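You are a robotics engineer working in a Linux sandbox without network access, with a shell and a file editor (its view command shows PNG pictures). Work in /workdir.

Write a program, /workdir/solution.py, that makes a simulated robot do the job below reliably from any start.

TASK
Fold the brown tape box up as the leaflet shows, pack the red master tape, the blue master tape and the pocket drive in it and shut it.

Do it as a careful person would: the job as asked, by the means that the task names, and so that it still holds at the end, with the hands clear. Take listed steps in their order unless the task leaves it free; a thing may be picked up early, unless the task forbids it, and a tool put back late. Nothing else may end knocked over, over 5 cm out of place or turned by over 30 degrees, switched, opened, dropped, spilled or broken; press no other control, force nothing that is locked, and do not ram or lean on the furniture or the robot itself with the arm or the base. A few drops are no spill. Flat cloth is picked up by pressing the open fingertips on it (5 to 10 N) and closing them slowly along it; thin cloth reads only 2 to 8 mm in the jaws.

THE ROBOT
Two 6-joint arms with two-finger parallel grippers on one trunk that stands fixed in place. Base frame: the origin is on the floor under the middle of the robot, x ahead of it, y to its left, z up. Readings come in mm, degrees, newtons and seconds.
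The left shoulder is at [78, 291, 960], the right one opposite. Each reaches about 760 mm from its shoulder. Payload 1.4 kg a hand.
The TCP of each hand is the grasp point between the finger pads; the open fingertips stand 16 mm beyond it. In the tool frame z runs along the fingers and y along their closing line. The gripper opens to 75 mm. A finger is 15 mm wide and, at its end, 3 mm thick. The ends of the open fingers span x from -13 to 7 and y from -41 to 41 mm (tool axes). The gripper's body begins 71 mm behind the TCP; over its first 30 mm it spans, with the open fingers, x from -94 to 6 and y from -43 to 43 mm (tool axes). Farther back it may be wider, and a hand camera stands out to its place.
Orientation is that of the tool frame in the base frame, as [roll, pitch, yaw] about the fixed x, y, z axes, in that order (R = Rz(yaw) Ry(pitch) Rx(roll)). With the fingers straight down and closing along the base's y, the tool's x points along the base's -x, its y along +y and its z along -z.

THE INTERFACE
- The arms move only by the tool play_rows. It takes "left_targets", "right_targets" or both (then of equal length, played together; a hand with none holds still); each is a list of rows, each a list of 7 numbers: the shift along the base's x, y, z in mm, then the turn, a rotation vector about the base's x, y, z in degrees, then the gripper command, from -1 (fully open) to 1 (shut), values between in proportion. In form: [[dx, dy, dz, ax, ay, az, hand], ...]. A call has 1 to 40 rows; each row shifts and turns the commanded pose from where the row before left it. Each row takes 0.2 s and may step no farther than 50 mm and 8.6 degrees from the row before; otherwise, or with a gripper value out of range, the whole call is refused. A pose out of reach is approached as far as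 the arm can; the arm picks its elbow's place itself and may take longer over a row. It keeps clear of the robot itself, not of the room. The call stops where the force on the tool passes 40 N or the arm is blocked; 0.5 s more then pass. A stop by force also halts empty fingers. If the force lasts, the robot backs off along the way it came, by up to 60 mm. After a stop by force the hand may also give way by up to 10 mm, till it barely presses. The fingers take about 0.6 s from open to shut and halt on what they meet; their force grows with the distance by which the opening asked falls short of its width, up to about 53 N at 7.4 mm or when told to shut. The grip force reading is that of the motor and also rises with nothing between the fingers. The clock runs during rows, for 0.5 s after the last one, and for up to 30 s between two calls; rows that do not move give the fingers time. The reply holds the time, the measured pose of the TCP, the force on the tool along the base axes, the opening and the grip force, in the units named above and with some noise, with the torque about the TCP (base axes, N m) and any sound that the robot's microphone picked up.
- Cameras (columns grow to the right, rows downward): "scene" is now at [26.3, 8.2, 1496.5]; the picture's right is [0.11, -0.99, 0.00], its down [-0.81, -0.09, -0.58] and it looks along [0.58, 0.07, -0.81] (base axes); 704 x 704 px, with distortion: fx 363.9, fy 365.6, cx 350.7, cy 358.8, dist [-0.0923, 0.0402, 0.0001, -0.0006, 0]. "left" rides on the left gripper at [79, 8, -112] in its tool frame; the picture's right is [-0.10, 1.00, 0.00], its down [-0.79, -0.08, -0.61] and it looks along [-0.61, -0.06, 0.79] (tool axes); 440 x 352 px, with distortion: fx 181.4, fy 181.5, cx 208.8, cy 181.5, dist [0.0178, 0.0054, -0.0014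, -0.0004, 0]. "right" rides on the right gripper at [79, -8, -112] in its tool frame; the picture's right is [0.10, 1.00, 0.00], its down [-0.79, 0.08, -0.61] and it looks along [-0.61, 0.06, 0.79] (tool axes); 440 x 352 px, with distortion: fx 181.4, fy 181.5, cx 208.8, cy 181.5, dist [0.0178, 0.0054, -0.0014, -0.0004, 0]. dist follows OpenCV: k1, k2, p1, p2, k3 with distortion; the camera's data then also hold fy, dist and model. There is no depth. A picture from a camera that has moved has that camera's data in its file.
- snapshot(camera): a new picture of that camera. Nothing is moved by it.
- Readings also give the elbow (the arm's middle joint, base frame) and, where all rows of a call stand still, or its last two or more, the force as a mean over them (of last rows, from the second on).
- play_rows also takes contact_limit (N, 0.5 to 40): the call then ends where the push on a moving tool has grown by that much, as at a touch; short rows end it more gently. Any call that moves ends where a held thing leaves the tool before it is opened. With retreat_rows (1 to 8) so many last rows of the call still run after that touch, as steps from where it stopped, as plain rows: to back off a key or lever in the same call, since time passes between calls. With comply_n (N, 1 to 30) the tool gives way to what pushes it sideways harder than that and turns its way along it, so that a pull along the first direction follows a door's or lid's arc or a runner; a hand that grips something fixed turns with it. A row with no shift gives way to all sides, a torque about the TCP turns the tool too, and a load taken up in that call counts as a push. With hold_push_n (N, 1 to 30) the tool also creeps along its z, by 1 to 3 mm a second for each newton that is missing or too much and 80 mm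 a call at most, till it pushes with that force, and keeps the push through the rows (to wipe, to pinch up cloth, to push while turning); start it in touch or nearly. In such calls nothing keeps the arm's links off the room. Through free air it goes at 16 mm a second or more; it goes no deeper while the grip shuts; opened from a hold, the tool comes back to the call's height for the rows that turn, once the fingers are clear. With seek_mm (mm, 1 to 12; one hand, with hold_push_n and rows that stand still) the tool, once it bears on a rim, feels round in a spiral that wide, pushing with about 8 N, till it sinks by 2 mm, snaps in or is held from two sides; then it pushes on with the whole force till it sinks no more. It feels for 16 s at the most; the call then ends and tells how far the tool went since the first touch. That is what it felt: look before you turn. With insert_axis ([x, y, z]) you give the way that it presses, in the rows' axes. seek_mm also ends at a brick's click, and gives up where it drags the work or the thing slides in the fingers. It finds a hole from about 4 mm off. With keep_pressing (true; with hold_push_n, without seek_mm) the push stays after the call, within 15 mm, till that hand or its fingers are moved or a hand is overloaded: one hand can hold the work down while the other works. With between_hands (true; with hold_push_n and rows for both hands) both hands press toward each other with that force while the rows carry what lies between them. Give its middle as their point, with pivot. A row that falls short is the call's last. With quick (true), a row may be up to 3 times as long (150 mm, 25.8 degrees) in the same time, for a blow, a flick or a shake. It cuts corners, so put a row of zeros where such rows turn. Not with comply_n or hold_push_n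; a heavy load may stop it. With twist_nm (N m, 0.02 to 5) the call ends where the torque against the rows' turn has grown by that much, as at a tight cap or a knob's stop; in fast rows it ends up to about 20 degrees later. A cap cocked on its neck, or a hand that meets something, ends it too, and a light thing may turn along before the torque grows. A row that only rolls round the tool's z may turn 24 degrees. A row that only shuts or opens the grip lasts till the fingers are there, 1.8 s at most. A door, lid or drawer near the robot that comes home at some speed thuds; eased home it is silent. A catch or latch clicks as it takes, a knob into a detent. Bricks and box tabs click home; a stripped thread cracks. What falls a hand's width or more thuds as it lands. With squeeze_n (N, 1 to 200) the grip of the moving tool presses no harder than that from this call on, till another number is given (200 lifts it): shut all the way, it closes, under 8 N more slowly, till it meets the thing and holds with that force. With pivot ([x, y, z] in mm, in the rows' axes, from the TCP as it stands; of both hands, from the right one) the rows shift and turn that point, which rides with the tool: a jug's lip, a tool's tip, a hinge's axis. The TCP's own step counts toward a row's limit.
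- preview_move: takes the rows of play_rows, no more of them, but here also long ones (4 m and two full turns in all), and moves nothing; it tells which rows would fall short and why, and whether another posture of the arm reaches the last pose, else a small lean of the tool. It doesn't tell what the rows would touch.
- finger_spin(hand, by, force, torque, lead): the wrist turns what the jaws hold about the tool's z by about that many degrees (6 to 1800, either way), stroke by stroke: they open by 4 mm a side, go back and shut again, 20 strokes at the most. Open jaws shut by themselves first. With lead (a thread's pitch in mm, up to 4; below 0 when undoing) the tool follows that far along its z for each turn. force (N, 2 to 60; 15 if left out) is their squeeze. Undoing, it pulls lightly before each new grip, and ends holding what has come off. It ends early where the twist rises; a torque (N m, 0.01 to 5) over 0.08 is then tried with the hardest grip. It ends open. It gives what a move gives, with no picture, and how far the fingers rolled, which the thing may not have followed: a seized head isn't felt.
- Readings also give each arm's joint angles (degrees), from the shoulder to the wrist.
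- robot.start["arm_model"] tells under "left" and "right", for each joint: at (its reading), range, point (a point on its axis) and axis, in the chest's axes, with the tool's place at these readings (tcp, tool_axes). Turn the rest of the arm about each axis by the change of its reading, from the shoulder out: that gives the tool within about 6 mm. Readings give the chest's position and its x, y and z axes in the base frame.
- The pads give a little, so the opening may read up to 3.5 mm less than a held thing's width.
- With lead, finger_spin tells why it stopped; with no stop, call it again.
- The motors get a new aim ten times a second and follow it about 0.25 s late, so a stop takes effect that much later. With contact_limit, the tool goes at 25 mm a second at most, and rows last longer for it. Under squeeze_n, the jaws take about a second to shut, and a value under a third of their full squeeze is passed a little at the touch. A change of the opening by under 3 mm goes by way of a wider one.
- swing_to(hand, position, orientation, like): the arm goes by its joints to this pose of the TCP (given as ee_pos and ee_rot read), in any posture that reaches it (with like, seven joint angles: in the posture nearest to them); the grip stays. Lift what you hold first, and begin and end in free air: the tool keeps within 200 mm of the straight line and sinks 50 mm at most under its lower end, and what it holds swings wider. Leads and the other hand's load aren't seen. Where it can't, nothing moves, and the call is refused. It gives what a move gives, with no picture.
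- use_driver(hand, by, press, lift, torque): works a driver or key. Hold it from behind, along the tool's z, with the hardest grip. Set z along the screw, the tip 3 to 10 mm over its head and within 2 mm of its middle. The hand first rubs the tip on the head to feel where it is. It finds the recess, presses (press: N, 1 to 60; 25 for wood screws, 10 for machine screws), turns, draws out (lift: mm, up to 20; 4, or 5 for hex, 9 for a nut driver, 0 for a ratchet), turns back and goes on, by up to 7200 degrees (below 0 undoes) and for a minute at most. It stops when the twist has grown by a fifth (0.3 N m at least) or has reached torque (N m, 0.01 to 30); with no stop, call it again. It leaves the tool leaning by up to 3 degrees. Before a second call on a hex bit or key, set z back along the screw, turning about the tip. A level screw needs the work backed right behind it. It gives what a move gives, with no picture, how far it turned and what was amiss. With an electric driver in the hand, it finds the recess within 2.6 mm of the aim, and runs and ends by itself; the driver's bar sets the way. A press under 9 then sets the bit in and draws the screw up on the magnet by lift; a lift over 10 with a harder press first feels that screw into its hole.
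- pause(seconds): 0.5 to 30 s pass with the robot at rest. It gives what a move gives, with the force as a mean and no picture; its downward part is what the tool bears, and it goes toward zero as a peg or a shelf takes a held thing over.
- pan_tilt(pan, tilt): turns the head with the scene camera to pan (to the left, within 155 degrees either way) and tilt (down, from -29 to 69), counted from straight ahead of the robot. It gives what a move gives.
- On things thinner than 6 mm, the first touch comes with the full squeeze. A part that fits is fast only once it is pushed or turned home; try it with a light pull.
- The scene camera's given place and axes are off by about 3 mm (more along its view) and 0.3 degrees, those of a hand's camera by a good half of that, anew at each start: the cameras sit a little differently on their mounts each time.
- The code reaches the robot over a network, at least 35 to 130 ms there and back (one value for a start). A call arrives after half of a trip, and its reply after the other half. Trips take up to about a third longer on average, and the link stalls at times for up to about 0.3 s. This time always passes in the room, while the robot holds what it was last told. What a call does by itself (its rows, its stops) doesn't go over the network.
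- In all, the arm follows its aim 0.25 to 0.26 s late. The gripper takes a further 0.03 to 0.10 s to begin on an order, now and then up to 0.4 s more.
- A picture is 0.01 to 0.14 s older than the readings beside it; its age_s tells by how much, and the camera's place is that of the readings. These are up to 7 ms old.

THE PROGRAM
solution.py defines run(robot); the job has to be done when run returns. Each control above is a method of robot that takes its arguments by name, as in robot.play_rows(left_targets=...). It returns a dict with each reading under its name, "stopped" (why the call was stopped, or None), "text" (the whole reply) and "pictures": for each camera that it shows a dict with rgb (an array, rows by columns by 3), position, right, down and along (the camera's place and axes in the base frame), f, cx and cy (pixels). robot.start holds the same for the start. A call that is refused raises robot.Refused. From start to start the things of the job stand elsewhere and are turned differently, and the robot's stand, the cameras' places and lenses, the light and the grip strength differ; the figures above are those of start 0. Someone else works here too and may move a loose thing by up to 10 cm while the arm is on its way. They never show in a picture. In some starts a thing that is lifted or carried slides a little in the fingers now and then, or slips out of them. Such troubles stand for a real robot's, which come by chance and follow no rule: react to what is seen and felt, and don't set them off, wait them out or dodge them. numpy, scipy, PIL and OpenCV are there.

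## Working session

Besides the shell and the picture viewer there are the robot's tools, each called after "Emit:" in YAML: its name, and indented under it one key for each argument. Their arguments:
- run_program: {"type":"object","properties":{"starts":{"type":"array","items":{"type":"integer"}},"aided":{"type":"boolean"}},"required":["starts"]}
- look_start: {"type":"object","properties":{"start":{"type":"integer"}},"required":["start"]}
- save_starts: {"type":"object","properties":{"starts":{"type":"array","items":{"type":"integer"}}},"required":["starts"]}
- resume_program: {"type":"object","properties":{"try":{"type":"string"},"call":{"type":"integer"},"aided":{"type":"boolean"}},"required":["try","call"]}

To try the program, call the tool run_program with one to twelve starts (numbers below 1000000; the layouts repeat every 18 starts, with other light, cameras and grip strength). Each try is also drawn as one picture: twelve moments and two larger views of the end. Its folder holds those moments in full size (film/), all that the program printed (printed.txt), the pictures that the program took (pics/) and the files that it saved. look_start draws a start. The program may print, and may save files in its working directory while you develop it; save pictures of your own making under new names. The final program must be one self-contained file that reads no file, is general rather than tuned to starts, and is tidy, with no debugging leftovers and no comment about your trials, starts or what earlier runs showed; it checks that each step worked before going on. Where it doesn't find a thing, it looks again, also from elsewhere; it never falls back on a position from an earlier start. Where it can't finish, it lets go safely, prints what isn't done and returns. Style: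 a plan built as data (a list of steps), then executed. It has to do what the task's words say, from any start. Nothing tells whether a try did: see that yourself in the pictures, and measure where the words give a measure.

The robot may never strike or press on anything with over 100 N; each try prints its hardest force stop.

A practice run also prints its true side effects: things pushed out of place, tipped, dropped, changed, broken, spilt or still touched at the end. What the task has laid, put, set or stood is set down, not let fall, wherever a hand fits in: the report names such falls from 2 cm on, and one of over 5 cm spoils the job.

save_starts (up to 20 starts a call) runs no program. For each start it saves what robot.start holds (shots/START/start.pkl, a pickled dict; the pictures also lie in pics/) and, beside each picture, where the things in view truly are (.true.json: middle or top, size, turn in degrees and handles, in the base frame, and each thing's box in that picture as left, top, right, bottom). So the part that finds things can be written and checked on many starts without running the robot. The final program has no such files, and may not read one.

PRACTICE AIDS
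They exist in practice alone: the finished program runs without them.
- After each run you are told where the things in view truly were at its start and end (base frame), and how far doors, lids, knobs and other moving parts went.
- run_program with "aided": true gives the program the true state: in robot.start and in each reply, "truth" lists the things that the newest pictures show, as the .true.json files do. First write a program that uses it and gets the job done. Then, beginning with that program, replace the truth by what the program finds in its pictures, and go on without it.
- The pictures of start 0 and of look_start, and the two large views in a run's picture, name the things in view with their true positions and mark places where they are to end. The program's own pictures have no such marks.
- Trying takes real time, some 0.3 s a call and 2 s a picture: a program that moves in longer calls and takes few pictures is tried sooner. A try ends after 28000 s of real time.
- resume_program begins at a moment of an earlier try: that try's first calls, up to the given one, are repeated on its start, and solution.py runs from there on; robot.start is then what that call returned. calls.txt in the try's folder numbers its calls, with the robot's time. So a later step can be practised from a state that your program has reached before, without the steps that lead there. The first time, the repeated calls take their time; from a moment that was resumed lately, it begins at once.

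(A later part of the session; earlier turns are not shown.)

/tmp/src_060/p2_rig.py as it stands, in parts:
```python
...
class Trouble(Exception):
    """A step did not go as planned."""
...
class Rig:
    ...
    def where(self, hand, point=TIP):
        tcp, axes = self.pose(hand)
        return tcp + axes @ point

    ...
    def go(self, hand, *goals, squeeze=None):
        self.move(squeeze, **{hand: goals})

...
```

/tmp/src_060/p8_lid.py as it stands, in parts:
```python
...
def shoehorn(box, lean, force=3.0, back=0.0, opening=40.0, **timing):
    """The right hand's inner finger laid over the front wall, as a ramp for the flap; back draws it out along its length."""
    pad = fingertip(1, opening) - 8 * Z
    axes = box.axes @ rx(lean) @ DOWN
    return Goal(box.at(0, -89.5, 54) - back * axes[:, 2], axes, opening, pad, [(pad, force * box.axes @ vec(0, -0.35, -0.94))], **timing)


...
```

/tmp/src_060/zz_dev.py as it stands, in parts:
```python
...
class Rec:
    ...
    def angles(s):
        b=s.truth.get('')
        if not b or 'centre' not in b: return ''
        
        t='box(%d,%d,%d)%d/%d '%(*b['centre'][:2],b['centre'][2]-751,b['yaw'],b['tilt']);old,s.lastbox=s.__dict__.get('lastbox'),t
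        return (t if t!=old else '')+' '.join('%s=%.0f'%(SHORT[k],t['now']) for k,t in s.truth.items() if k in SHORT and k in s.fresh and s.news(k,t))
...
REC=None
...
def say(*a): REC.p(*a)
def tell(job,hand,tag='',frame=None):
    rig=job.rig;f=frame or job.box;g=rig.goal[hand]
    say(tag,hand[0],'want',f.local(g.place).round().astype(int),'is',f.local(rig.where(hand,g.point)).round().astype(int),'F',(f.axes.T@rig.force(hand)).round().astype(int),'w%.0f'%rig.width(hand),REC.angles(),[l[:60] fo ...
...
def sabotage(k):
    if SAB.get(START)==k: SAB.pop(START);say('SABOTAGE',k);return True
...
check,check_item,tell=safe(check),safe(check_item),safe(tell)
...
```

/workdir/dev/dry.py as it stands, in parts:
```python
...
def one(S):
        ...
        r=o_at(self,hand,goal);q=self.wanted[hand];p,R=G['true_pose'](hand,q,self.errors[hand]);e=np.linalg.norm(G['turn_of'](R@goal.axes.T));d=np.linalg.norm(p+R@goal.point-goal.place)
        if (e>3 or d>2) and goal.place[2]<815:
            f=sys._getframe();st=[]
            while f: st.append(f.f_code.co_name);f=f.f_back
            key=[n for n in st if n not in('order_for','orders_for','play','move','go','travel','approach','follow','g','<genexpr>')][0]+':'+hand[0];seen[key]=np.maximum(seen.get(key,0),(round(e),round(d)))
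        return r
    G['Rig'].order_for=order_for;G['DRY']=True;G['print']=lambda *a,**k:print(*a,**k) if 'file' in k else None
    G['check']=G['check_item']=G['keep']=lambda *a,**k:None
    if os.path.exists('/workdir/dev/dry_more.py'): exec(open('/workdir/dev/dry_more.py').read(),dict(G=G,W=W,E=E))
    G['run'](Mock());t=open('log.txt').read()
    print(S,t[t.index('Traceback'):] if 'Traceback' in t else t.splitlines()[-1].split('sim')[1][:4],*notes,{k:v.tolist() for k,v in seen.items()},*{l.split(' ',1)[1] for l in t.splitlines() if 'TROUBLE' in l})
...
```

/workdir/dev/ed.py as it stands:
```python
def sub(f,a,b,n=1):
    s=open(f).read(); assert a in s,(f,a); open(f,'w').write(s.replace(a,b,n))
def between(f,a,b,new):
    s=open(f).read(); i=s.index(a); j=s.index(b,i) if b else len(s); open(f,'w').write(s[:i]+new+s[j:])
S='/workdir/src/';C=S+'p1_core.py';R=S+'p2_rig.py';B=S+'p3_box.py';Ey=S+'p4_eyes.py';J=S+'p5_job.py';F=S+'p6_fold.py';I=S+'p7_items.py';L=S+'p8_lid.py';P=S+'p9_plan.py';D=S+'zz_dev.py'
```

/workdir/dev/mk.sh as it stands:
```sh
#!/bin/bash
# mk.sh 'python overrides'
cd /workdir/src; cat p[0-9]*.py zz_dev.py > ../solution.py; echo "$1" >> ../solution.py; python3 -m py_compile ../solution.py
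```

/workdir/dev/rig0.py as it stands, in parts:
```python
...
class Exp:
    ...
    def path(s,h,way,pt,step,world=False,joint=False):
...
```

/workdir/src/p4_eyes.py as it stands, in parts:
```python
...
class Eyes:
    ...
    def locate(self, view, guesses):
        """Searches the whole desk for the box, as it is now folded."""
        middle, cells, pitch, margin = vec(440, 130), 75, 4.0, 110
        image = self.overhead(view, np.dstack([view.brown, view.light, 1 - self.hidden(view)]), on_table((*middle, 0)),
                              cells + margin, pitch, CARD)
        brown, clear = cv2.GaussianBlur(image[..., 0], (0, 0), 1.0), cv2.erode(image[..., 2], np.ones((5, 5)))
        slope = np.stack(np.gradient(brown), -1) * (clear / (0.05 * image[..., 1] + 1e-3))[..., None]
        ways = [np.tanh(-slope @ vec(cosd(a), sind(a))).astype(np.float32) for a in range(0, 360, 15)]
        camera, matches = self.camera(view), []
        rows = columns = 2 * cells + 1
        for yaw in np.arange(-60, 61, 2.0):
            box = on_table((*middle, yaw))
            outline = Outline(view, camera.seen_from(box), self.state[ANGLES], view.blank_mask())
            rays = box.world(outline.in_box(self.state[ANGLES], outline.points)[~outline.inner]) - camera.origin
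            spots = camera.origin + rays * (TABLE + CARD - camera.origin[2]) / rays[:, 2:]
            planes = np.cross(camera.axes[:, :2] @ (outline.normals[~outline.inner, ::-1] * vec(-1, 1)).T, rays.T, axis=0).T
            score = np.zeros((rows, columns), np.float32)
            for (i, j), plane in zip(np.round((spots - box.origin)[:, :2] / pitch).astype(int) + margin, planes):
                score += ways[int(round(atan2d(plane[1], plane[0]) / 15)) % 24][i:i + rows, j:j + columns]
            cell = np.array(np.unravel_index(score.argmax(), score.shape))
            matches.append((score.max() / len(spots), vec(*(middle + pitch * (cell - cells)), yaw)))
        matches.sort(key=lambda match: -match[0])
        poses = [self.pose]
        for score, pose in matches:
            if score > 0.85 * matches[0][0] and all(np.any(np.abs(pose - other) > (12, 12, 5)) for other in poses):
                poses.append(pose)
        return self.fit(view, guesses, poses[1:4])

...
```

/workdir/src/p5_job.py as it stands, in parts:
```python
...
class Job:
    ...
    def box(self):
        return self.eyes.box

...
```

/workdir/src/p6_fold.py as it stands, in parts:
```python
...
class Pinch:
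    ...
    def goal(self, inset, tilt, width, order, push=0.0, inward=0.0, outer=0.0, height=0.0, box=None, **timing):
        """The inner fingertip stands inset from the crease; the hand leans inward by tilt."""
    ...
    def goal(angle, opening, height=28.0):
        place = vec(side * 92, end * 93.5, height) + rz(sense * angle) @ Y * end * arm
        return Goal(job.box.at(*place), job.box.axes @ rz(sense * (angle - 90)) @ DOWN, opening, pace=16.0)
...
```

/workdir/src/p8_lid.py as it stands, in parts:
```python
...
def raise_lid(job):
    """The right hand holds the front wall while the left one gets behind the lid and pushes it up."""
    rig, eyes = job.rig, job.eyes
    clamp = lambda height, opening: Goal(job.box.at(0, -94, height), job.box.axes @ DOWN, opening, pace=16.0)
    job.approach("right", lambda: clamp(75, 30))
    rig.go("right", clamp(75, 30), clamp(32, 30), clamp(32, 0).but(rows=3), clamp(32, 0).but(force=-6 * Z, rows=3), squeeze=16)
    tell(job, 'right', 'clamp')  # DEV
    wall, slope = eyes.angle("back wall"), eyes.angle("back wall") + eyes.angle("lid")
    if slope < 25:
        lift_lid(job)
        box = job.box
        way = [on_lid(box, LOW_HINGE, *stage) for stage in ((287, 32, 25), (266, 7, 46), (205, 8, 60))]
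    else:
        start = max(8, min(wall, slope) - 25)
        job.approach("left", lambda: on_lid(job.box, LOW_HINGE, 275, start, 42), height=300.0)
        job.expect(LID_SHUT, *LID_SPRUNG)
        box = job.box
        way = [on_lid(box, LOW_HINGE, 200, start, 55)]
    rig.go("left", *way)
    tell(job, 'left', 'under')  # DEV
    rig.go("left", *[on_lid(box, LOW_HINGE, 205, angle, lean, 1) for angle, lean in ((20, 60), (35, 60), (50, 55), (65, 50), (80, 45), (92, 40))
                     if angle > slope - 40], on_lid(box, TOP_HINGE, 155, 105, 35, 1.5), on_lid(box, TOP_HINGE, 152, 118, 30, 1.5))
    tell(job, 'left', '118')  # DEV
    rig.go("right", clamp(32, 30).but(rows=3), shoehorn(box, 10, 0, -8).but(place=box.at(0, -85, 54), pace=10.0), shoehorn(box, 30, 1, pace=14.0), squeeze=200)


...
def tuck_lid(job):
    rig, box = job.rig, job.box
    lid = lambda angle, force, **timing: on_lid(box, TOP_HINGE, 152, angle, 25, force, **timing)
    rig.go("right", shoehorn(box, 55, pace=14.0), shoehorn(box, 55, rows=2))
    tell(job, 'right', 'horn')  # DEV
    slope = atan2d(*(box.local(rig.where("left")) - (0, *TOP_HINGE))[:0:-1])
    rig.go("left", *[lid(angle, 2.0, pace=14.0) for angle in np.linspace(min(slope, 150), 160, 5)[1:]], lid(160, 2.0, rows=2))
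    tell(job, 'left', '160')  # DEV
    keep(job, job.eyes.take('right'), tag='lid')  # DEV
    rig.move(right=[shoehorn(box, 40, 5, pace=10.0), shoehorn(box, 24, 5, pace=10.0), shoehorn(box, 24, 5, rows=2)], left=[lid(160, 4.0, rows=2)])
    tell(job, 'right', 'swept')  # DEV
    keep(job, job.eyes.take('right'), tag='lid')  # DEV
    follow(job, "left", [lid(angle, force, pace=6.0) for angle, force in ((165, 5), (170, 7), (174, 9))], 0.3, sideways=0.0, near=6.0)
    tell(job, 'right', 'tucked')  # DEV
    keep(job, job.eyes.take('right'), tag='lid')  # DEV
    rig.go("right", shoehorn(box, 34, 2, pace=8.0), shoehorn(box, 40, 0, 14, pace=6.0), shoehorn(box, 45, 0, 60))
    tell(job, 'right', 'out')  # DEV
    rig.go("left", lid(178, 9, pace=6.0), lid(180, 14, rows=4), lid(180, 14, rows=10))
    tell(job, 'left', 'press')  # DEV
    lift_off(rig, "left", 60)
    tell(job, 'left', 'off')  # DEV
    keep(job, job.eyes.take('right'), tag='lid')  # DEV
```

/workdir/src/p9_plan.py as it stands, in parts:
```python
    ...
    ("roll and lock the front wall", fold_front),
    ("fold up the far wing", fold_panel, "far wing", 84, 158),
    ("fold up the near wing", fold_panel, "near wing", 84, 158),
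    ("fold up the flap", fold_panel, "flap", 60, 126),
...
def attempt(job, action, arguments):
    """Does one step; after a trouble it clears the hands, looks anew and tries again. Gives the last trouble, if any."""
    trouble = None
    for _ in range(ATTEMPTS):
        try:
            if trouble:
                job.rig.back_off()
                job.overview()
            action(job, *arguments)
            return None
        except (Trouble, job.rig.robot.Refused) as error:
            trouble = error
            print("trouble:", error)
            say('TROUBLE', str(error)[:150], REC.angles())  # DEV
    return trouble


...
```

```bash
cd /workdir && for s in 147 135 144 150; do echo $s; sed -n '/fold up the far wing/,/fold up the flap/p' runs/061_start$s/log.txt | cut -c1-150; done
```

```text
147
#293 ===== fold up the far wing t=589 box(397,135,0)3/0 
#301   moved box(390,22,1)8/0 
#311   pry from 0 tilt 53: 19/16 w38 F[ 3 -2 20] a0 w24 F[-6 -4 19] a0 (-1, 0, 0) box(396,25,1)8/0 
#317 look l  far wing 8 0.84 0.74 s1 n127 d[-4.   3.   0.6] fW:8/0
#327   pry from 3 tilt 53: 20/20 w37 F[ 2  0 19] a0 w22 F[-5 -3 18] a0 (-2, 0, 0) box(403,28,1)7/0 
#338   pry from 3 tilt 53: 19/19 w31 F[ 3 -1 16] a0 w23 F[-6 -3 19] a0 (0, 0, 0) box(414,31,1)6/0 
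#344 look l  far wing 3 0.94 0.80 s1 n126 d[-3.   2.3  0.5] fW:3/0
#349   pry from 3 tilt 53: 22/21 w60 F[ 4  0 17] a28 w24 F[-6 -3 20] a12 (-1, 0, 0) box(424,33,1)6/0 fW=12
#365   pry from 10 tilt 53: 18/18 w55 F[ 4  1 15] a38 w23 F[-3 -3 16] a18 (0, 0, 0) box(428,32,1)7/0 fW=18
#377   pry from 16 tilt 53: 18/21 w54 F[ 4  0 16] a45 w38 F[-2 -1 18] a70 (-1, 0, 0) box(426,29,1)8/0 fW=70
#388   lift from 33 tilt 53: w 61>15 (-1, 0, 0) box(429,31,1)7/0 fW=139
#398   over from 78 tilt 35 w 19/19 (-2, 0, 0) [-1.  0. 19.] fW=159
#404 ===== fold up the near wing t=790 fW=92
#412   moved box(463,7,0)12/0 
#422   pry from 0 tilt 43: 18/18 w57 F[-4 -1 24] a28 w24 F[-1  0 15] a20 (2, 0, 0) box(465,6,1)11/0 WT=76 IW=103 nW=20
#440   pry from 18 tilt 43: 17/18 w52 F[-5 -1 22] a48 w36 F[-1 -1 15] a70 (2, -1, 2) box(468,4,1)10/0 nW=70
#457   lift from 36 tilt 43: w 66>16 (1, -1, 2) nW=132
#467   over from 76 tilt 35 w 20/19 (2, -1, 0) [-3. -2. 22.] nW=152
#473 ===== fold up the flap t=914 nW=88
135
#329 ===== fold up the far wing t=626 
#332 look l    0.58 0.71 s1 n217 d[0.5 1.3 0.2] 
#337   moved box(386,19,1)8/0 
#342 look l  far wing -2 0.86 0.60 s2 n117 d[ 2.   3.5 -0.1] 
#347   pry from 0 tilt 53: 19/16 w59 F[ 3 -1 21] a26 w23 F[-6 -2 17] a10 (-3, 0, 0) box(388,20,1)7/0 fW=10
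#353 look l  far wing 14 0.82 0.62 s1 n117 d[1.8 3.8 0.1] fW:14/10
#359   pry from 14 tilt 53: 19/16 w56 F[ 3  0 21] a35 w39 F[-3 -2 16] a58 (0, 0, 0) box(388,19,1)8/0 fW=58
#370   lift from 27 tilt 53: w 57>29 (0, 0, 0) box(373,15,1)9/0 fW=92
#384   (the arm was blocked; the comm)
#385   over from 52 tilt 35 w 15/15 (0, 0, 0) [-0.  0. 24.] box(369,11,1)12/0 fW=122
#401   over from 71 tilt 35 w 17/17 (0, 0, 0) [ 2.  1. 18.] box(369,12,1)12/0 fW=159
#407 look l  far wing 92 0.74 0.59 s0 n151 d[0.5 1.6 0.1] 
#407 ===== fold up the near wing t=766 fW=92
#416 look s  overview  0.37 0.35 s0 n509 d[2.1 3.5 0.1] 
#416   moved box(442,4,1)13/0 
#426   pry from 0 tilt 43: 19/16 w58 F[-6 -1 22] a26 w23 F[ 0  0 14] a10 (2, 0, 0) box(441,4,1)13/0 nW=10
#432 look l  near wing 6 0.76 0.76 s1 n152 d[1.3 3.1 0.6] nW:6/10
#438   pry from 6 tilt 43: 18/18 w57 F[-4  0 24] a37 w39 F[-2  0 15] a54 (2, 0, 0) box(443,2,1)12/0 nW=54
#449   lift from 25 tilt 41: w 62>33 (1, 0, 0) box(445,-2,1)10/0 nW=78
#453 look s  near wing 29 0.68 0.57 s2 n382 d[2.8 3.4 1. ] nW:29/42
#460   lift from 42 tilt 39: w 48>17 (1, 0, 0) box(444,-3,1)9/0 nW=125
#466 look l  near wing 72 0.75 0.57 s0 n176 d[1.9 1.9 0.7] 
#470   over from 72 tilt 35 w 18/19 (2, 0, 0) [-5.  0. 19.] box(443,-3,1)8/0 nW=156
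#476 ===== fold up the flap t=894 nW=90
144
#373 ===== fold up the far wing t=772 
#381   moved box(388,25,1)8/0 
#391   pry from 0 tilt 53: 20/16 w59 F[ 2  0 24] a26 w24 F[-2 -2 12] a19 (0, 0, 0) fW=19
#403   pry from 17 tilt 53: 20/17 w55 F[ 2  0 24] a46 w37 F[-2 -1 16] a76 (0, 0, 0) box(388,23,1)9/0 fW=76
#414   lift from 38 tilt 53: w 54>16 (0, 0, 0) box(386,22,1)9/0 fW=135
#424   over from 76 tilt 35 w 19/19 (1, 0, 0) [ 0.  1. 19.] box(387,22,1)9/0 fW=155
#430 ===== fold up the near wing t=890 fW=90
#433 look r    0.86 0.58 s3 n296 d[ 2.3 -4.2 -0.3] 
#438   moved box(455,9,1)13/0 
#449   pry from 0 tilt 39: 19/19 w58 F[-6 -1 23] a28 w32 F[ 2  0 15] a22 (1, 0, 0) box(457,8,1)12/0 nW=22
#460   lift from 22 tilt 33: w 64>35 (1, 0, 0) box(463,4,1)10/0 nW=66
#476   lift from 37 tilt 31: w 64>18 (1, 0, 0) nW=121
#482 look l  near wing 70 0.80 0.79 s1 n193 d[ 1.6 -2.9 -0.7] nW:70/67
#486   over from 70 tilt 31 w 21/20 (1, 0, 0) [-6.  0. 20.] nW=153
#492 ===== fold up the flap t=1005 nW=88
150
#329 ===== fold up the far wing t=670 
#337   moved box(428,23,1)8/0 
#346   pry from 0 tilt 53: 16/15 w26 F[ 0 -2 19] a0 (-1, 0, 0) box(429,23,1)8/0 
#357   pry from 1 tilt 53: 16/14 w40 F[ 2 -1 18] a0 w23 F[-7 -2 19] a0 (-2, 0, 0) box(433,25,1)8/0 
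#368   pry from 2 tilt 53: 16/17 w32 F[ 4  0 16] a5 w23 F[-7 -2 20] a5 (-2, 0, 0) box(440,27,1)7/0 fW=5
#379   pry from 5 tilt 53: 18/20 w38 F[ 2  0 15] a11 w23 F[-4 -1 17] a11 (-2, 0, 0) box(444,26,1)7/0 fW=11
#391   pry from 9 tilt 53: 18/20 w40 F[ 3  1 15] a28 w39 F[-1 -1 15] a65 (1, 0, 0) box(442,24,1)7/0 fW=65
#402   lift from 28 tilt 53: w 56>15 (-1, 0, 0) box(441,24,1)8/0 fW=134
#412   over from 76 tilt 35 w 20/19 (-2, 0, 0) [ 2. -0. 12.] box(441,24,1)7/0 fW=152
#418 look l  far wing 89 0.56 0.61 s3 n155 d[0.6 0.1 0.1] 
#418 ===== fold up the near wing t=841 fW=88
#426   moved box(500,5,0)12/0 
#437   pry from 0 tilt 33: 17/17 w56 F[-6 -1 19] a27 w32 F[-1  1 11] a16 (3, 0, 0) box(501,5,1)12/0 nW=16
#449   pry from 16 tilt 33: 22/21 w58 F[-5  0 20] a45 w38 F[-1 -1 14] a52 (0, 0, 0) box(505,3,1)10/0 nW=52
#466   lift from 26 tilt 31: w 64>32 (2, -1, 2) box(509,1,1)9/0 nW=72
#483   lift from 38 tilt 29: w 68>19 (1, -2, 2) box(511,0,1)8/0 nW=116
#489 look l  near wing 67 0.90 0.77 s1 n179 d[ 0.4 -0.7 -0.7] nW:67/63
#499   over from 67 tilt 27 w 22/22 (3, -1, 2) [-4. -2. 19.] nW=154
#505 ===== fold up the flap t=989 nW=88
```

```bash
cd /workdir && cat > /tmp/e2.py <<'EOF'
import sys; sys.path.insert(0,'/workdir/dev')
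from ed import *
sub(Ey,'''            for (i, j), plane in zip(np.round((spots - box.origin)[:, :2] / pitch).astype(int) + margin, planes):''',
'''            for (i, j), plane in zip(np.clip(np.round((spots - box.origin)[:, :2] / pitch).astype(int) + margin, 0, 2 * margin), planes):''')
sub(P,'"far wing", 84, 158','"far wing", 87, 164')
sub(P,'"near wing", 84, 158','"near wing", 88, 165')
sub(P,'except (Trouble, job.rig.robot.Refused) as error:','except Exception as error:')
sub(P,'''            say('TROUBLE', str(error)[:150], REC.angles())  # DEV''','''            say('TROUBLE', str(error)[:150], REC.angles(), '' if isinstance(error, Trouble) else traceback.format_exc()[-700:])  # DEV''')
sub(L,'''    tell(job, 'left', '160')  # DEV
''','''    tell(job, 'left', '160')  # DEV
    if rig.where("left")[2] > rig.goal["left"].place[2] + 30:
        raise Trouble("the lid is caught on a wall")
    if sabotage(4): raise Trouble('sabotage')  # DEV
''')
sub(L,'''    rig.go("right", shoehorn(box, 55, pace=14.0), shoehorn(box, 55, rows=2))''','''    if sabotage(3): raise Trouble('sabotage')  # DEV
    rig.go("right", shoehorn(box, 55, pace=14.0), shoehorn(box, 55, rows=2))''')
sub(L,'''    tell(job, 'right', 'tucked')  # DEV
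''','''    tell(job, 'right', 'tucked')  # DEV
    if sabotage(5): raise Trouble('sabotage')  # DEV
''')
sub(L,'''    tell(job, 'left', 'under')  # DEV
''','''    tell(job, 'left', 'under')  # DEV
    if sabotage(6): raise Trouble('sabotage')  # DEV
''')
EOF
python3 /tmp/e2.py && dev/mk.sh 'OVERRIDE=0;GO_ON=False' && python3 dev/dry.py 0 9 2>&1 | tail -3 && dev/mk.sh 'OVERRIDE=0;GO_ON=False;SAB={156:3,157:4,158:5,159:6,160:3,161:4}'
```

```text
0  110 drag put drag drag drag put dragbox fS:53 nS:45 fW:53 nW:43 fl:53 put put put {'lock_front:r': [3, 0]}
9  102 drag put put dragbox fS:53 nS:45 fW:53 nW:43 fl:53 put put put {'lock_front:r': [6, 0]}
```

Emit:
run_program:
  starts: [147,156,157,158,159,160,161,162]
  aided: true

```text
start 147: the program ran to its end; ended at 1307 s after 682 calls; force stops 2, the hardest at 40 N; side effects: none; picture: runs/062_start147/film.png
truly, at the start (base frame, mm): brown tape box middle [503.0, 188.0, 751.0], turned 8.0 degrees; master tape middle [390.0, -104.0, 758.0], turned 150.0 degrees; brown tape box inside top [503.0, 189.0, 753.0], turned 8.0 degrees; master tape middle [473.0, -275.0, 758.0], turned 6.0 degrees; pocket drive middle [512.0, -102.0, 758.0], turned -81.0 degrees; brown tape box left side middle [387.0, 172.0, 751.0], turned to 0.0 degrees (shut 90.0, open 0.0); brown tape box left front ear middle [403.0, 51.0, 751.0], turned to -0.0 degrees (shut 90.0, open 0.0); brown tape box left back ear middle [371.0, 293.0, 751.0], turned to 0.0 degrees (shut 90.0, open 0.0); brown tape box front wall middle [519.0, 66.0, 751.0], turned to -0.0 degrees (shut 90.0, open 0.0); brown tape box wall top middle [523.0, 38.0, 751.0], turned to -0.0 degrees (shut 90.0, open 0.0); brown tape box inner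 wall middle [527.0, 10.0, 751.0], turned to -0.0 degrees (shut 90.0, open 0.0); brown tape box back wall middle [487.0, 309.0, 751.0], turned to -0.0 degrees (shut 90.0, open 0.0); brown tape box left lid wing middle [365.0, 414.0, 751.0], turned to 0.0 degrees (shut 90.0, open 0.0); brown tape box right side middle [619.0, 203.0, 751.0], turned to 0.0 degrees (shut 90.0, open 0.0); brown tape box right front ear middle [635.0, 81.0, 751.0], turned to -0.0 degrees (shut 90.0, open 0.0); brown tape box lid middle [472.0, 425.0, 751.0], turned to 0.0 degrees (shut 90.0, open 0.0)
truly, at the end (base frame, mm): brown tape box middle [403.0, -66.0, 751.0], turned -1.0 degrees; master tape middle [438.0, -99.0, 761.0], turned -91.0 degrees; brown tape box inside top [403.0, -64.0, 753.0], turned -1.0 degrees; master tape middle [361.0, -100.0, 761.0], turned 91.0 degrees; pocket drive middle [394.0, -16.0, 761.0], turned 0.0 degrees; brown tape box wall top middle [402.0, -159.0, 803.0], turned to 87.9 degrees (shut 90.0, open 0.0); brown tape box front wall middle [402.0, -163.0, 777.0], turned to 89.4 degrees (shut 90.0, open 0.0); brown tape box inner wall middle [402.0, -156.0, 778.0], turned to 91.3 degrees (shut 90.0, open 0.0); brown tape box lid flap middle [402.0, -151.0, 775.0], turned to 85.5 degrees (shut 90.0, open 0.0)
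truly, parts that move: brown tape box left side turns from 90 (shut) to 0 (open) degrees: 0 at the start, 0 to 147 on the way, 90.4 at the end; brown tape box left front ear turns from 90 (shut) to 0 (open) degrees: -0 at the start, -27.9 to 152.3 on the way, 89.6 at the end; brown tape box left back ear turns from 90 (shut) to 0 (open) degrees: 0 at the start, -27.9 to 164.4 on the way, 92.4 at the end; brown tape box front wall turns from 90 (shut) to 0 (open) degrees: -0 at the start, -3.3 to 91.2 on the way, 89.4 at the end; brown tape box wall top turns from 90 (shut) to 0 (open) degrees: -0 at the start, -0.3 to 97.7 on the way, 87.9 at the end; brown tape box inner wall turns from 90 (shut) to 0 (open) degrees: -0 at the start, -0 to 110.9 on the way, 91.3 at the end; brown tape box back wall turns from 90 (shut) to 0 (open) degrees: -0 at the start, -1.3 to 90.5 on the way, 87.7 at the end; brown tape box left lid wing turns from 90 (shut) to 0 (open) degrees: 0 at the start, 0 to 164.6 on the way, 94.8 at the end
trouble: the inner wall did not lock
The box is folded, packed and shut.

start 156: the program ran to its end; ended at 1356 s after 733 calls; force stops 2, the hardest at 40 N; side effects: none; picture: runs/062_start156/film.png
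truly, at the start (base frame, mm): brown tape box middle [363.0, 147.0, 751.0], turned -14.0 degrees; master tape middle [302.0, -277.0, 758.0], turned 100.0 degrees; brown tape box inside top [363.0, 148.0, 753.0], turned -14.0 degrees; master tape middle [303.0, -181.0, 758.0], turned 171.0 degrees; pocket drive middle [416.0, -202.0, 758.0], turned 146.0 degrees; brown tape box front wall middle [334.0, 28.0, 751.0], turned to -0.0 degrees (shut 90.0, open 0.0); brown tape box wall top middle [327.0, 0.0, 751.0], turned to -0.0 degrees (shut 90.0, open 0.0); brown tape box left front ear middle [220.0, 55.0, 751.0], turned to -0.0 degrees (shut 90.0, open 0.0); brown tape box inner wall middle [320.0, -28.0, 751.0], turned to 0.0 degrees (shut 90.0, open 0.0); brown tape box left side middle [249.0, 174.0, 751.0], turned to 0.0 degrees (shut 90.0, open 0.0); brown tape box right front ear middle [448.0, 0.0, 751.0], turned to -0.0 degrees (shut 90.0, open 0.0); brown tape box right side middle [477.0, 119.0, 751.0], turned to 0.0 degrees (shut 90.0, open 0.0); brown tape box back wall middle [391.0, 265.0, 751.0], turned to -0.0 degrees (shut 90.0, open 0.0); brown tape box left back ear middle [278.0, 292.0, 751.0], turned to 0.0 degrees (shut 90.0, open 0.0); brown tape box right back ear middle [505.0, 237.0, 751.0], turned to 0.0 degrees (shut 90.0, open 0.0); brown tape box lid middle [419.0, 379.0, 751.0], turned to 0.0 degrees (shut 90.0, open 0.0)
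truly, at the end (base frame, mm): brown tape box left front ear middle [340.0, -154.0, 777.0], turned to 89.6 degrees (shut 90.0, open 0.0); brown tape box wall top middle [402.0, -154.0, 803.0], turned to 88.6 degrees (shut 90.0, open 0.0); brown tape box front wall middle [402.0, -157.0, 777.0], turned to 89.4 degrees (shut 90.0, open 0.0); brown tape box inner wall middle [402.0, -150.0, 778.0], turned to 90.6 degrees (shut 90.0, open 0.0); brown tape box lid flap middle [402.0, -145.0, 775.0], turned to 85.5 degrees (shut 90.0, open 0.0)
truly, parts that move: brown tape box front wall turns from 90 (shut) to 0 (open) degrees: -0 at the start, -2.7 to 91.5 on the way, 89.4 at the end; brown tape box wall top turns from 90 (shut) to 0 (open) degrees: -0 at the start, -0.2 to 98 on the way, 88.6 at the end; brown tape box left front ear turns from 90 (shut) to 0 (open) degrees: -0 at the start, -18 to 151.8 on the way, 89.6 at the end; brown tape box inner wall turns from 90 (shut) to 0 (open) degrees: 0 at the start, -1.9 to 110.7 on the way, 90.6 at the end; brown tape box left side turns from 90 (shut) to 0 (open) degrees: 0 at the start, 0 to 144.4 on the way, 90.7 at the end; brown tape box right front ear turns from 90 (shut) to 0 (open) degrees: -0 at the start, -19.1 to 147.2 on the way, 89.6 at the end; brown tape box right side turns from 90 (shut) to 0 (open) degrees: 0 at the start, 0 to 143.9 on the way, 89.6 at the end; brown tape box back wall turns from 90 (shut) to 0 (open) degrees: -0 at the start, -0.8 to 90.5 on the way, 87.7 at the end
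trouble: the inner wall did not lock
trouble: the inner wall did not lock
trouble: sabotage
The box is folded, packed and shut.

start 157: the program ran to its end; ended at 1404 s after 759 calls; force stops 0; side effects: none; picture: runs/062_start157/film.png
truly, at the start (base frame, mm): brown tape box middle [535.0, 28.0, 752.0], turned 28.0 degrees; master tape middle [396.0, -310.0, 758.0], turned 153.0 degrees; brown tape box inside top [534.0, 29.0, 753.0], turned 28.0 degrees; master tape middle [507.0, -436.0, 758.0], turned 161.0 degrees; pocket drive middle [591.0, -269.0, 758.0], turned -122.0 degrees; brown tape box left back ear middle [374.0, 79.0, 752.0], turned to -0.0 degrees (shut 90.0, open 0.0); brown tape box left side middle [432.0, -28.0, 752.0], turned to -0.0 degrees (shut 90.0, open 0.0); brown tape box left lid wing middle [326.0, 191.0, 751.0], turned to 0.0 degrees (shut 90.0, open 0.0); brown tape box left front ear middle [490.0, -136.0, 752.0], turned to 0.0 degrees (shut 90.0, open 0.0); brown tape box back wall middle [477.0, 135.0, 752.0], turned to -0.1 degrees (shut 90.0, open 0.0); brown tape box lid middle [422.0, 238.0, 751.0], turned to 0.1 degrees (shut 90.0, open 0.0); brown tape box front wall middle [593.0, -80.0, 752.0], turned to 0.0 degrees (shut 90.0, open 0.0); brown tape box wall top middle [607.0, -105.0, 752.0], turned to 0.0 degrees (shut 90.0, open 0.0); brown tape box inner wall middle [620.0, -130.0, 752.0], turned to 0.0 degrees (shut 90.0, open 0.0); brown tape box lid flap middle [368.0, 337.0, 751.0], turned to -0.0 degrees (shut 90.0, open 0.0); brown tape box right back ear middle [580.0, 191.0, 752.0], turned to -0.0 degrees (shut 90.0, open 0.0)
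truly, at the end (base frame, mm): brown tape box middle [404.0, -66.0, 751.0], turned 1.0 degrees; master tape middle [441.0, -102.0, 761.0], turned -92.0 degrees; brown tape box inside top [404.0, -64.0, 753.0], turned 1.0 degrees; master tape middle [365.0, -98.0, 761.0], turned -95.0 degrees; pocket drive middle [400.0, -14.0, 761.0], turned -180.0 degrees; brown tape box lid flap middle [404.0, -126.0, 921.0], turned to -30.2 degrees (shut 90.0, open 0.0); brown tape box left front ear middle [343.0, -160.0, 777.0], turned to 89.6 degrees (shut 90.0, open 0.0); brown tape box wall top middle [405.0, -159.0, 803.0], turned to 90.3 degrees (shut 90.0, open 0.0); brown tape box front wall middle [405.0, -163.0, 777.0], turned to 89.4 degrees (shut 90.0, open 0.0); brown tape box inner wall middle [405.0, -155.0, 777.0], turned to 88.9 degrees (shut 90.0, open 0.0); brown tape box left lid wing middle [317.0, -54.0, 837.0], turned to 91.3 degrees (shut 90.0, open 0.0); brown tape box left side middle [313.0, -67.0, 777.0], turned to 90.7 degrees (shut 90.0, open 0.0)
truly, parts that move: brown tape box left back ear turns from 90 (shut) to 0 (open) degrees: -0 at the start, -21.8 to 163.9 on the way, 89.5 at the end; brown tape box left side turns from 90 (shut) to 0 (open) degrees: -0 at the start, -0 to 144.2 on the way, 90.7 at the end; brown tape box left lid wing turns from 90 (shut) to 0 (open) degrees: 0 at the start, 0 to 161.6 on the way, 91.3 at the end; brown tape box left front ear turns from 90 (shut) to 0 (open) degrees: 0 at the start, -21.8 to 152.5 on the way, 89.6 at the end; brown tape box back wall turns from 90 (shut) to 0 (open) degrees: -0.1 at the start, -1.3 to 90.5 on the way, 85.5 at the end; brown tape box lid turns from 90 (shut) to 0 (open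) degrees: 0.1 at the start, -0.9 to 94.8 on the way, 74.4 at the end; brown tape box front wall turns from 90 (shut) to 0 (open) degrees: 0 at the start, -2 to 91.2 on the way, 89.4 at the end; brown tape box wall top turns from 90 (shut) to 0 (open) degrees: 0 at the start, -0.2 to 98.5 on the way, 90.3 at the end
trouble: sabotage
trouble: the lid does not stay shut
trouble: the lid does not stay shut
trouble: the lid does not stay shut
trouble: the lid does not stay shut
trouble: the lid does not stay shut
Not done: shut the lid (the lid does not stay shut).

start 158: the program ran to its end; ended at 1038 s after 553 calls; force stops 1, the hardest at 40 N; side effects: none; picture: runs/062_start158/film.png
truly, at the start (base frame, mm): brown tape box middle [331.0, 69.0, 751.0], turned 7.0 degrees; master tape middle [359.0, -167.0, 760.0], turned -66.0 degrees; brown tape box inside top [331.0, 70.0, 753.0], turned 7.0 degrees; master tape middle [283.0, -289.0, 758.0], turned 136.0 degrees; pocket drive middle [508.0, -250.0, 760.0], turned 91.0 degrees; brown tape box left side middle [215.0, 54.0, 751.0], turned to -0.0 degrees (shut 90.0, open 0.0); brown tape box front wall middle [347.0, -53.0, 751.0], turned to -0.0 degrees (shut 90.0, open 0.0); brown tape box left front ear middle [231.0, -68.0, 751.0], turned to -0.0 degrees (shut 90.0, open 0.0); brown tape box back wall middle [316.0, 190.0, 751.0], turned to 0.0 degrees (shut 90.0, open 0.0); brown tape box left back ear middle [200.0, 175.0, 751.0], turned to 0.0 degrees (shut 90.0, open 0.0); brown tape box wall top middle [350.0, -81.0, 751.0], turned to -0.0 degrees (shut 90.0, open 0.0); brown tape box inner wall middle [354.0, -110.0, 751.0], turned to 0.0 degrees (shut 90.0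, open 0.0); brown tape box right side middle [448.0, 83.0, 751.0], turned to -0.0 degrees (shut 90.0, open 0.0); brown tape box right front ear middle [463.0, -38.0, 751.0], turned to -0.0 degrees (shut 90.0, open 0.0); brown tape box right back ear middle [432.0, 204.0, 751.0], turned to 0.0 degrees (shut 90.0, open 0.0); brown tape box lid middle [302.0, 306.0, 751.0], turned to 0.0 degrees (shut 90.0, open 0.0)
truly, at the end (base frame, mm): brown tape box middle [399.0, -49.0, 751.0], turned 0.0 degrees; master tape middle [436.0, -83.0, 761.0], turned 90.0 degrees; brown tape box inside top [399.0, -48.0, 753.0], turned 0.0 degrees; master tape middle [360.0, -83.0, 761.0], turned -89.0 degrees; pocket drive middle [389.0, -3.0, 761.0], turned 177.0 degrees; brown tape box wall top middle [399.0, -143.0, 803.0], turned to 89.5 degrees (shut 90.0, open 0.0); brown tape box lid flap middle [399.0, -134.0, 795.0], turned to 90.1 degrees (shut 90.0, open 0.0); brown tape box front wall middle [399.0, -146.0, 777.0], turned to 89.4 degrees (shut 90.0, open 0.0); brown tape box inner wall middle [399.0, -139.0, 777.0], turned to 89.7 degrees (shut 90.0, open 0.0)
truly, parts that move: brown tape box left side turns from 90 (shut) to 0 (open) degrees: -0 at the start, -0 to 133 on the way, 89.8 at the end; brown tape box front wall turns from 90 (shut) to 0 (open) degrees: -0 at the start, -1.2 to 91.1 on the way, 89.4 at the end; brown tape box left front ear turns from 90 (shut) to 0 (open) degrees: -0 at the start, -4.1 to 151.6 on the way, 89.6 at the end; brown tape box back wall turns from 90 (shut) to 0 (open) degrees: 0 at the start, -1.6 to 90.4 on the way, 87.2 at the end; brown tape box left back ear turns from 90 (shut) to 0 (open) degrees: 0 at the start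, -3.6 to 164.9 on the way, 92.5 at the end; brown tape box wall top turns from 90 (shut) to 0 (open) degrees: -0 at the start, -0.2 to 98.5 on the way, 89.5 at the end; brown tape box inner wall turns from 90 (shut) to 0 (open) degrees: 0 at the start, 0 to 108.3 on the way, 89.7 at the end; brown tape box right side turns from 90 (shut) to 0 (open) degrees: -0 at the start, -0 to 145.2 on the way, 89.2 at the end
trouble: sabotage
The box is folded, packed and shut.

start 159: the program ran to its end; ended at 1223 s after 624 calls; force stops 0; side effects: none; picture: runs/062_start159/film.png
truly, at the start (base frame, mm): brown tape box middle [537.0, 145.0, 751.0], turned 27.0 degrees; master tape middle [456.0, -270.0, 758.0], turned -42.0 degrees; brown tape box inside top [537.0, 146.0, 753.0], turned 27.0 degrees; master tape middle [650.0, -115.0, 758.0], turned -119.0 degrees; pocket drive middle [450.0, -161.0, 758.0], turned 171.0 degrees; brown tape box left side middle [433.0, 91.0, 751.0], turned to 0.0 degrees (shut 90.0, open 0.0); brown tape box left back ear middle [378.0, 199.0, 751.0], turned to 0.0 degrees (shut 90.0, open 0.0); brown tape box left front ear middle [490.0, -18.0, 751.0], turned to -0.0 degrees (shut 90.0, open 0.0); brown tape box left lid wing middle [331.0, 311.0, 751.0], turned to 0.0 degrees (shut 90.0, open 0.0); brown tape box back wall middle [481.0, 253.0, 751.0], turned to -0.0 degrees (shut 90.0, open 0.0); brown tape box inner wall middle [620.0, -15.0, 751.0], turned to -0.0 degrees (shut 90.0, open 0.0); brown tape box front wall middle [594.0, 36.0, 751.0], turned to -0.0 degrees (shut 90.0, open 0.0); brown tape box wall top middle [607.0, 11.0, 751.0], turned to -0.0 degrees (shut 90.0, open 0.0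); brown tape box lid middle [427.0, 357.0, 751.0], turned to 0.0 degrees (shut 90.0, open 0.0); brown tape box right side middle [641.0, 199.0, 751.0], turned to 0.0 degrees (shut 90.0, open 0.0); brown tape box right back ear middle [585.0, 307.0, 751.0], turned to 0.0 degrees (shut 90.0, open 0.0)
truly, at the end (base frame, mm): brown tape box middle [394.0, -60.0, 751.0], turned -2.0 degrees; master tape middle [431.0, -95.0, 761.0], turned 88.0 degrees; brown tape box inside top [395.0, -58.0, 753.0], turned -2.0 degrees; master tape middle [354.0, -93.0, 761.0], turned -92.0 degrees; pocket drive middle [390.0, -11.0, 761.0], turned 178.0 degrees; brown tape box wall top middle [392.0, -154.0, 803.0], turned to 86.2 degrees (shut 90.0, open 0.0); brown tape box front wall middle [392.0, -157.0, 777.0], turned to 89.5 degrees (shut 90.0, open 0.0); brown tape box inner wall middle [392.0, -150.0, 778.0], turned to 92.9 degrees (shut 90.0, open 0.0); brown tape box lid flap middle [392.0, -145.0, 775.0], turned to 85.4 degrees (shut 90.0, open 0.0); brown tape box right front ear middle [454.0, -155.0, 777.0], turned to 89.6 degrees (shut 90.0, open 0.0)
truly, parts that move: brown tape box left side turns from 90 (shut) to 0 (open) degrees: 0 at the start, 0 to 142.9 on the way, 91 at the end; brown tape box left back ear turns from 90 (shut) to 0 (open) degrees: 0 at the start, -17.7 to 164.8 on the way, 92.7 at the end; brown tape box left front ear turns from 90 (shut) to 0 (open) degrees: -0 at the start, -17.7 to 151.9 on the way, 89.6 at the end; brown tape box left lid wing turns from 90 (shut) to 0 (open) degrees: 0 at the start, 0 to 164.9 on the way, 93.6 at the end; brown tape box back wall turns from 90 (shut) to 0 (open) degrees: -0 at the start,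 -0.8 to 90.5 on the way, 87.7 at the end; brown tape box inner wall turns from 90 (shut) to 0 (open) degrees: -0 at the start, -0 to 110.3 on the way, 92.9 at the end; brown tape box front wall turns from 90 (shut) to 0 (open) degrees: -0 at the start, -3.1 to 91.2 on the way, 89.5 at the end; brown tape box wall top turns from 90 (shut) to 0 (open) degrees: -0 at the start, -0.2 to 96.9 on the way, 86.2 at the end
trouble: sabotage
The box is folded, packed and shut.

start 160: the program ran to its end; ended at 1337 s after 704 calls; force stops 4, the hardest at 40 N; side effects: none; picture: runs/062_start160/film.png
truly, at the start (base frame, mm): brown tape box middle [425.0, 139.0, 751.0], turned 21.0 degrees; master tape middle [351.0, -312.0, 758.0], turned -113.0 degrees; brown tape box inside top [424.0, 140.0, 753.0], turned 21.0 degrees; master tape middle [351.0, -173.0, 758.0], turned 123.0 degrees; pocket drive middle [569.0, -156.0, 758.0], turned -60.0 degrees; brown tape box left side middle [316.0, 96.0, 751.0], turned to 0.0 degrees (shut 90.0, open 0.0); brown tape box left back ear middle [272.0, 209.0, 751.0], turned to 0.0 degrees (shut 90.0, open 0.0); brown tape box left front ear middle [361.0, -18.0, 751.0], turned to -0.0 degrees (shut 90.0, open 0.0); brown tape box back wall middle [381.0, 252.0, 751.0], turned to -0.0 degrees (shut 90.0, open 0.0); brown tape box front wall middle [470.0, 25.0, 751.0], turned to -0.0 degrees (shut 90.0, open 0.0); brown tape box wall top middle [480.0, -2.0, 751.0], turned to -0.0 degrees (shut 90.0, open 0.0); brown tape box left lid wing middle [237.0, 326.0, 751.0], turned to 0.0 degrees (shut 90.0, open 0.0); brown tape box inner wall middle [491.0, -29.0, 751.0], turned to 0.0 degrees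 (shut 90.0, open 0.0); brown tape box lid middle [338.0, 361.0, 751.0], turned to 0.0 degrees (shut 90.0, open 0.0); brown tape box right side middle [534.0, 181.0, 751.0], turned to 0.0 degrees (shut 90.0, open 0.0); brown tape box right back ear middle [490.0, 295.0, 751.0], turned to 0.0 degrees (shut 90.0, open 0.0)
truly, at the end (base frame, mm): brown tape box left front ear middle [338.0, -161.0, 777.0], turned to 89.6 degrees (shut 90.0, open 0.0); brown tape box wall top middle [401.0, -160.0, 802.0], turned to 91.4 degrees (shut 90.0, open 0.0); brown tape box front wall middle [401.0, -164.0, 777.0], turned to 89.4 degrees (shut 90.0, open 0.0); brown tape box inner wall middle [400.0, -157.0, 777.0], turned to 87.8 degrees (shut 90.0, open 0.0); brown tape box lid flap middle [400.0, -152.0, 776.0], turned to 85.7 degrees (shut 90.0, open 0.0)
truly, parts that move: brown tape box left side turns from 90 (shut) to 0 (open) degrees: 0 at the start, 0 to 135.5 on the way, 89.8 at the end; brown tape box left back ear turns from 90 (shut) to 0 (open) degrees: 0 at the start, -5.3 to 164.8 on the way, 92.7 at the end; brown tape box left front ear turns from 90 (shut) to 0 (open) degrees: -0 at the start, -4.1 to 151.9 on the way, 89.6 at the end; brown tape box back wall turns from 90 (shut) to 0 (open) degrees: -0 at the start, -0.6 to 90.5 on the way, 87.6 at the end; brown tape box front wall turns from 90 (shut) to 0 (open) degrees: -0 at the start, -3.2 to 91.3 on the way, 89.4 at the end; brown tape box wall top turns from 90 (shut) to 0 (open) degrees: -0 at the start, -0.2 to 98.4 on the way, 91.4 at the end; brown tape box left lid wing turns from 90 (shut) to 0 (open) degrees: 0 at the start, 0 to 163.4 on the way, 94.2 at the end; brown tape box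 inner wall turns from 90 (shut) to 0 (open) degrees: 0 at the start, 0 to 109.3 on the way, 87.8 at the end
trouble: sabotage
The box is folded, packed and shut.

start 161: the program ran to its end; ended at 1709 s after 910 calls; force stops 2, the hardest at 40 N; side effects: none; picture: runs/062_start161/film.png
truly, at the start (base frame, mm): brown tape box middle [497.0, 71.0, 751.0], turned 4.0 degrees; master tape middle [485.0, -302.0, 758.0], turned -7.0 degrees; brown tape box inside top [496.0, 73.0, 753.0], turned 4.0 degrees; master tape middle [592.0, -222.0, 758.0], turned 120.0 degrees; pocket drive middle [731.0, -131.0, 758.0], turned 126.0 degrees; brown tape box left side middle [380.0, 63.0, 751.0], turned to 0.0 degrees (shut 90.0, open 0.0); brown tape box left back ear middle [372.0, 185.0, 751.0], turned to 0.0 degrees (shut 90.0, open 0.0); brown tape box left front ear middle [388.0, -59.0, 751.0], turned to -0.0 degrees (shut 90.0, open 0.0); brown tape box inner wall middle [509.0, -108.0, 751.0], turned to 0.0 degrees (shut 90.0, open 0.0); brown tape box wall top middle [507.0, -79.0, 751.0], turned to -0.0 degrees (shut 90.0, open 0.0); brown tape box front wall middle [505.0, -51.0, 751.0], turned to -0.0 degrees (shut 90.0, open 0.0); brown tape box back wall middle [488.0, 193.0, 751.0], turned to -0.0 degrees (shut 90.0, open 0.0); brown tape box left lid wing middle [373.0, 306.0, 751.0], turned to 0.0 degrees (shut 90.0, open 0.0); brown tape box lid middle [480.0, 310.0, 751.0], turned to 0.0 degrees (shut 90.0, open 0.0); brown tape box right front ear middle [622.0, -43.0, 751.0], turned to -0.0 degrees (shut 90.0, open 0.0); brown tape box right side middle [613.0, 79.0, 751.0], turned to 0.0 degrees (shut 90.0,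 open 0.0)
truly, at the end (base frame, mm): brown tape box middle [425.0, -66.0, 751.0], turned 0.0 degrees; master tape middle [462.0, -98.0, 761.0], turned 90.0 degrees; brown tape box inside top [425.0, -64.0, 753.0], turned 0.0 degrees; master tape middle [382.0, -100.0, 761.0], turned 90.0 degrees; pocket drive middle [418.0, -16.0, 761.0], turned 179.0 degrees; brown tape box left front ear middle [362.0, -159.0, 777.0], turned to 89.6 degrees (shut 90.0, open 0.0); brown tape box lid flap middle [425.0, -125.0, 923.0], turned to -26.2 degrees (shut 90.0, open 0.0); brown tape box wall top middle [425.0, -159.0, 803.0], turned to 90.4 degrees (shut 90.0, open 0.0); brown tape box front wall middle [425.0, -163.0, 777.0], turned to 89.4 degrees (shut 90.0, open 0.0); brown tape box inner wall middle [425.0, -156.0, 777.0], turned to 88.8 degrees (shut 90.0, open 0.0); brown tape box left lid wing middle [338.0, -53.0, 839.0], turned to 90.8 degrees (shut 90.0, open 0.0)
truly, parts that move: brown tape box left side turns from 90 (shut) to 0 (open) degrees: 0 at the start, 0 to 139.7 on the way, 89.7 at the end; brown tape box left back ear turns from 90 (shut) to 0 (open) degrees: 0 at the start, -7.6 to 165 on the way, 89.4 at the end; brown tape box left front ear turns from 90 (shut) to 0 (open) degrees: -0 at the start, -7.4 to 151.3 on the way, 89.6 at the end; brown tape box inner wall turns from 90 (shut) to 0 (open) degrees: 0 at the start, 0 to 109.2 on the way, 88.8 at the end; brown tape box wall top turns from 90 (shut) to 0 (open) degrees: -0 at the start, -0.2 to 98 on the way, 90.4 at the end; brown tape box front wall turns from 90 (shut) to 0 (open) degrees: -0 at the start, -5.7 to 91.3 on the way, 89.4 at the end; brown tape box back wall turns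 from 90 (shut) to 0 (open) degrees: -0 at the start, -0.9 to 89.8 on the way, 87.1 at the end; brown tape box left lid wing turns from 90 (shut) to 0 (open) degrees: 0 at the start, 0 to 162.9 on the way, 90.8 at the end
trouble: the inner wall did not lock
trouble: sabotage
trouble: the lid does not stay shut
trouble: the lid does not stay shut
trouble: the lid does not stay shut
trouble: the lid does not stay shut
trouble: the lid does not stay shut
Not done: shut the lid (the lid does not stay shut).

start 162: the program ran to its end; ended at 1433 s after 741 calls; force stops 2, the hardest at 40 N; side effects: none; picture: runs/062_start162/film.png
truly, at the start (base frame, mm): brown tape box middle [473.0, 196.0, 751.0], turned -17.0 degrees; master tape middle [380.0, -229.0, 758.0], turned -100.0 degrees; brown tape box inside top [474.0, 197.0, 753.0], turned -17.0 degrees; master tape middle [735.0, -81.0, 758.0], turned -60.0 degrees; pocket drive middle [519.0, -97.0, 758.0], turned 22.0 degrees; brown tape box left side middle [361.0, 230.0, 751.0], turned to 0.0 degrees (shut 90.0, open 0.0); brown tape box left front ear middle [325.0, 113.0, 751.0], turned to -0.0 degrees (shut 90.0, open 0.0); brown tape box front wall middle [437.0, 79.0, 751.0], turned to -0.0 degrees (shut 90.0, open 0.0); brown tape box left back ear middle [398.0, 347.0, 751.0], turned to 0.0 degrees (shut 90.0, open 0.0); brown tape box wall top middle [428.0, 51.0, 751.0], turned to 0.0 degrees (shut 90.0, open 0.0); brown tape box inner wall middle [420.0, 24.0, 751.0], turned to 0.0 degrees (shut 90.0, open 0.0); brown tape box back wall middle [509.0, 312.0, 751.0], turned to -0.0 degrees (shut 90.0, open 0.0); brown tape box right side middle [585.0, 161.0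, 751.0], turned to 0.0 degrees (shut 90.0, open 0.0); brown tape box right front ear middle [548.0, 44.0, 751.0], turned to -0.0 degrees (shut 90.0, open 0.0); brown tape box left lid wing middle [443.0, 459.0, 751.0], turned to 0.0 degrees (shut 90.0, open 0.0); brown tape box right back ear middle [621.0, 277.0, 751.0], turned to 0.0 degrees (shut 90.0, open 0.0)
truly, at the end (base frame, mm): brown tape box middle [398.0, -61.0, 751.0], turned 0.0 degrees; master tape middle [435.0, -95.0, 761.0], turned -90.0 degrees; brown tape box inside top [398.0, -60.0, 753.0], turned 0.0 degrees; master tape middle [359.0, -94.0, 761.0], turned 89.0 degrees; pocket drive middle [390.0, -14.0, 761.0], turned 0.0 degrees; brown tape box wall top middle [398.0, -155.0, 803.0], turned to 89.5 degrees (shut 90.0, open 0.0); brown tape box front wall middle [397.0, -158.0, 777.0], turned to 89.4 degrees (shut 90.0, open 0.0); brown tape box inner wall middle [398.0, -151.0, 777.0], turned to 89.7 degrees (shut 90.0, open 0.0); brown tape box lid flap middle [398.0, -147.0, 775.0], turned to 85.4 degrees (shut 90.0, open 0.0)
truly, parts that move: brown tape box left side turns from 90 (shut) to 0 (open) degrees: 0 at the start, 0 to 139.5 on the way, 90.7 at the end; brown tape box left front ear turns from 90 (shut) to 0 (open) degrees: -0 at the start, -10 to 151.7 on the way, 89.6 at the end; brown tape box front wall turns from 90 (shut) to 0 (open) degrees: -0 at the start, -1.8 to 91.2 on the way, 89.4 at the end; brown tape box left back ear turns from 90 (shut) to 0 (open) degrees: 0 at the start, -10 to 164.8 on the way, 92.6 at the end; brown tape box wall top turns from 90 (shut) to 0 (open) degrees: 0 at the start, -0.2 to 98.6 on the way, 89.5 at the end; brown tape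 box inner wall turns from 90 (shut) to 0 (open) degrees: 0 at the start, 0 to 110 on the way, 89.7 at the end; brown tape box back wall turns from 90 (shut) to 0 (open) degrees: -0 at the start, -1.6 to 90.5 on the way, 87.7 at the end; brown tape box right side turns from 90 (shut) to 0 (open) degrees: 0 at the start, 0 to 131.5 on the way, 89.6 at the end
trouble: the inner wall did not lock
The box is folded, packed and shut.
```

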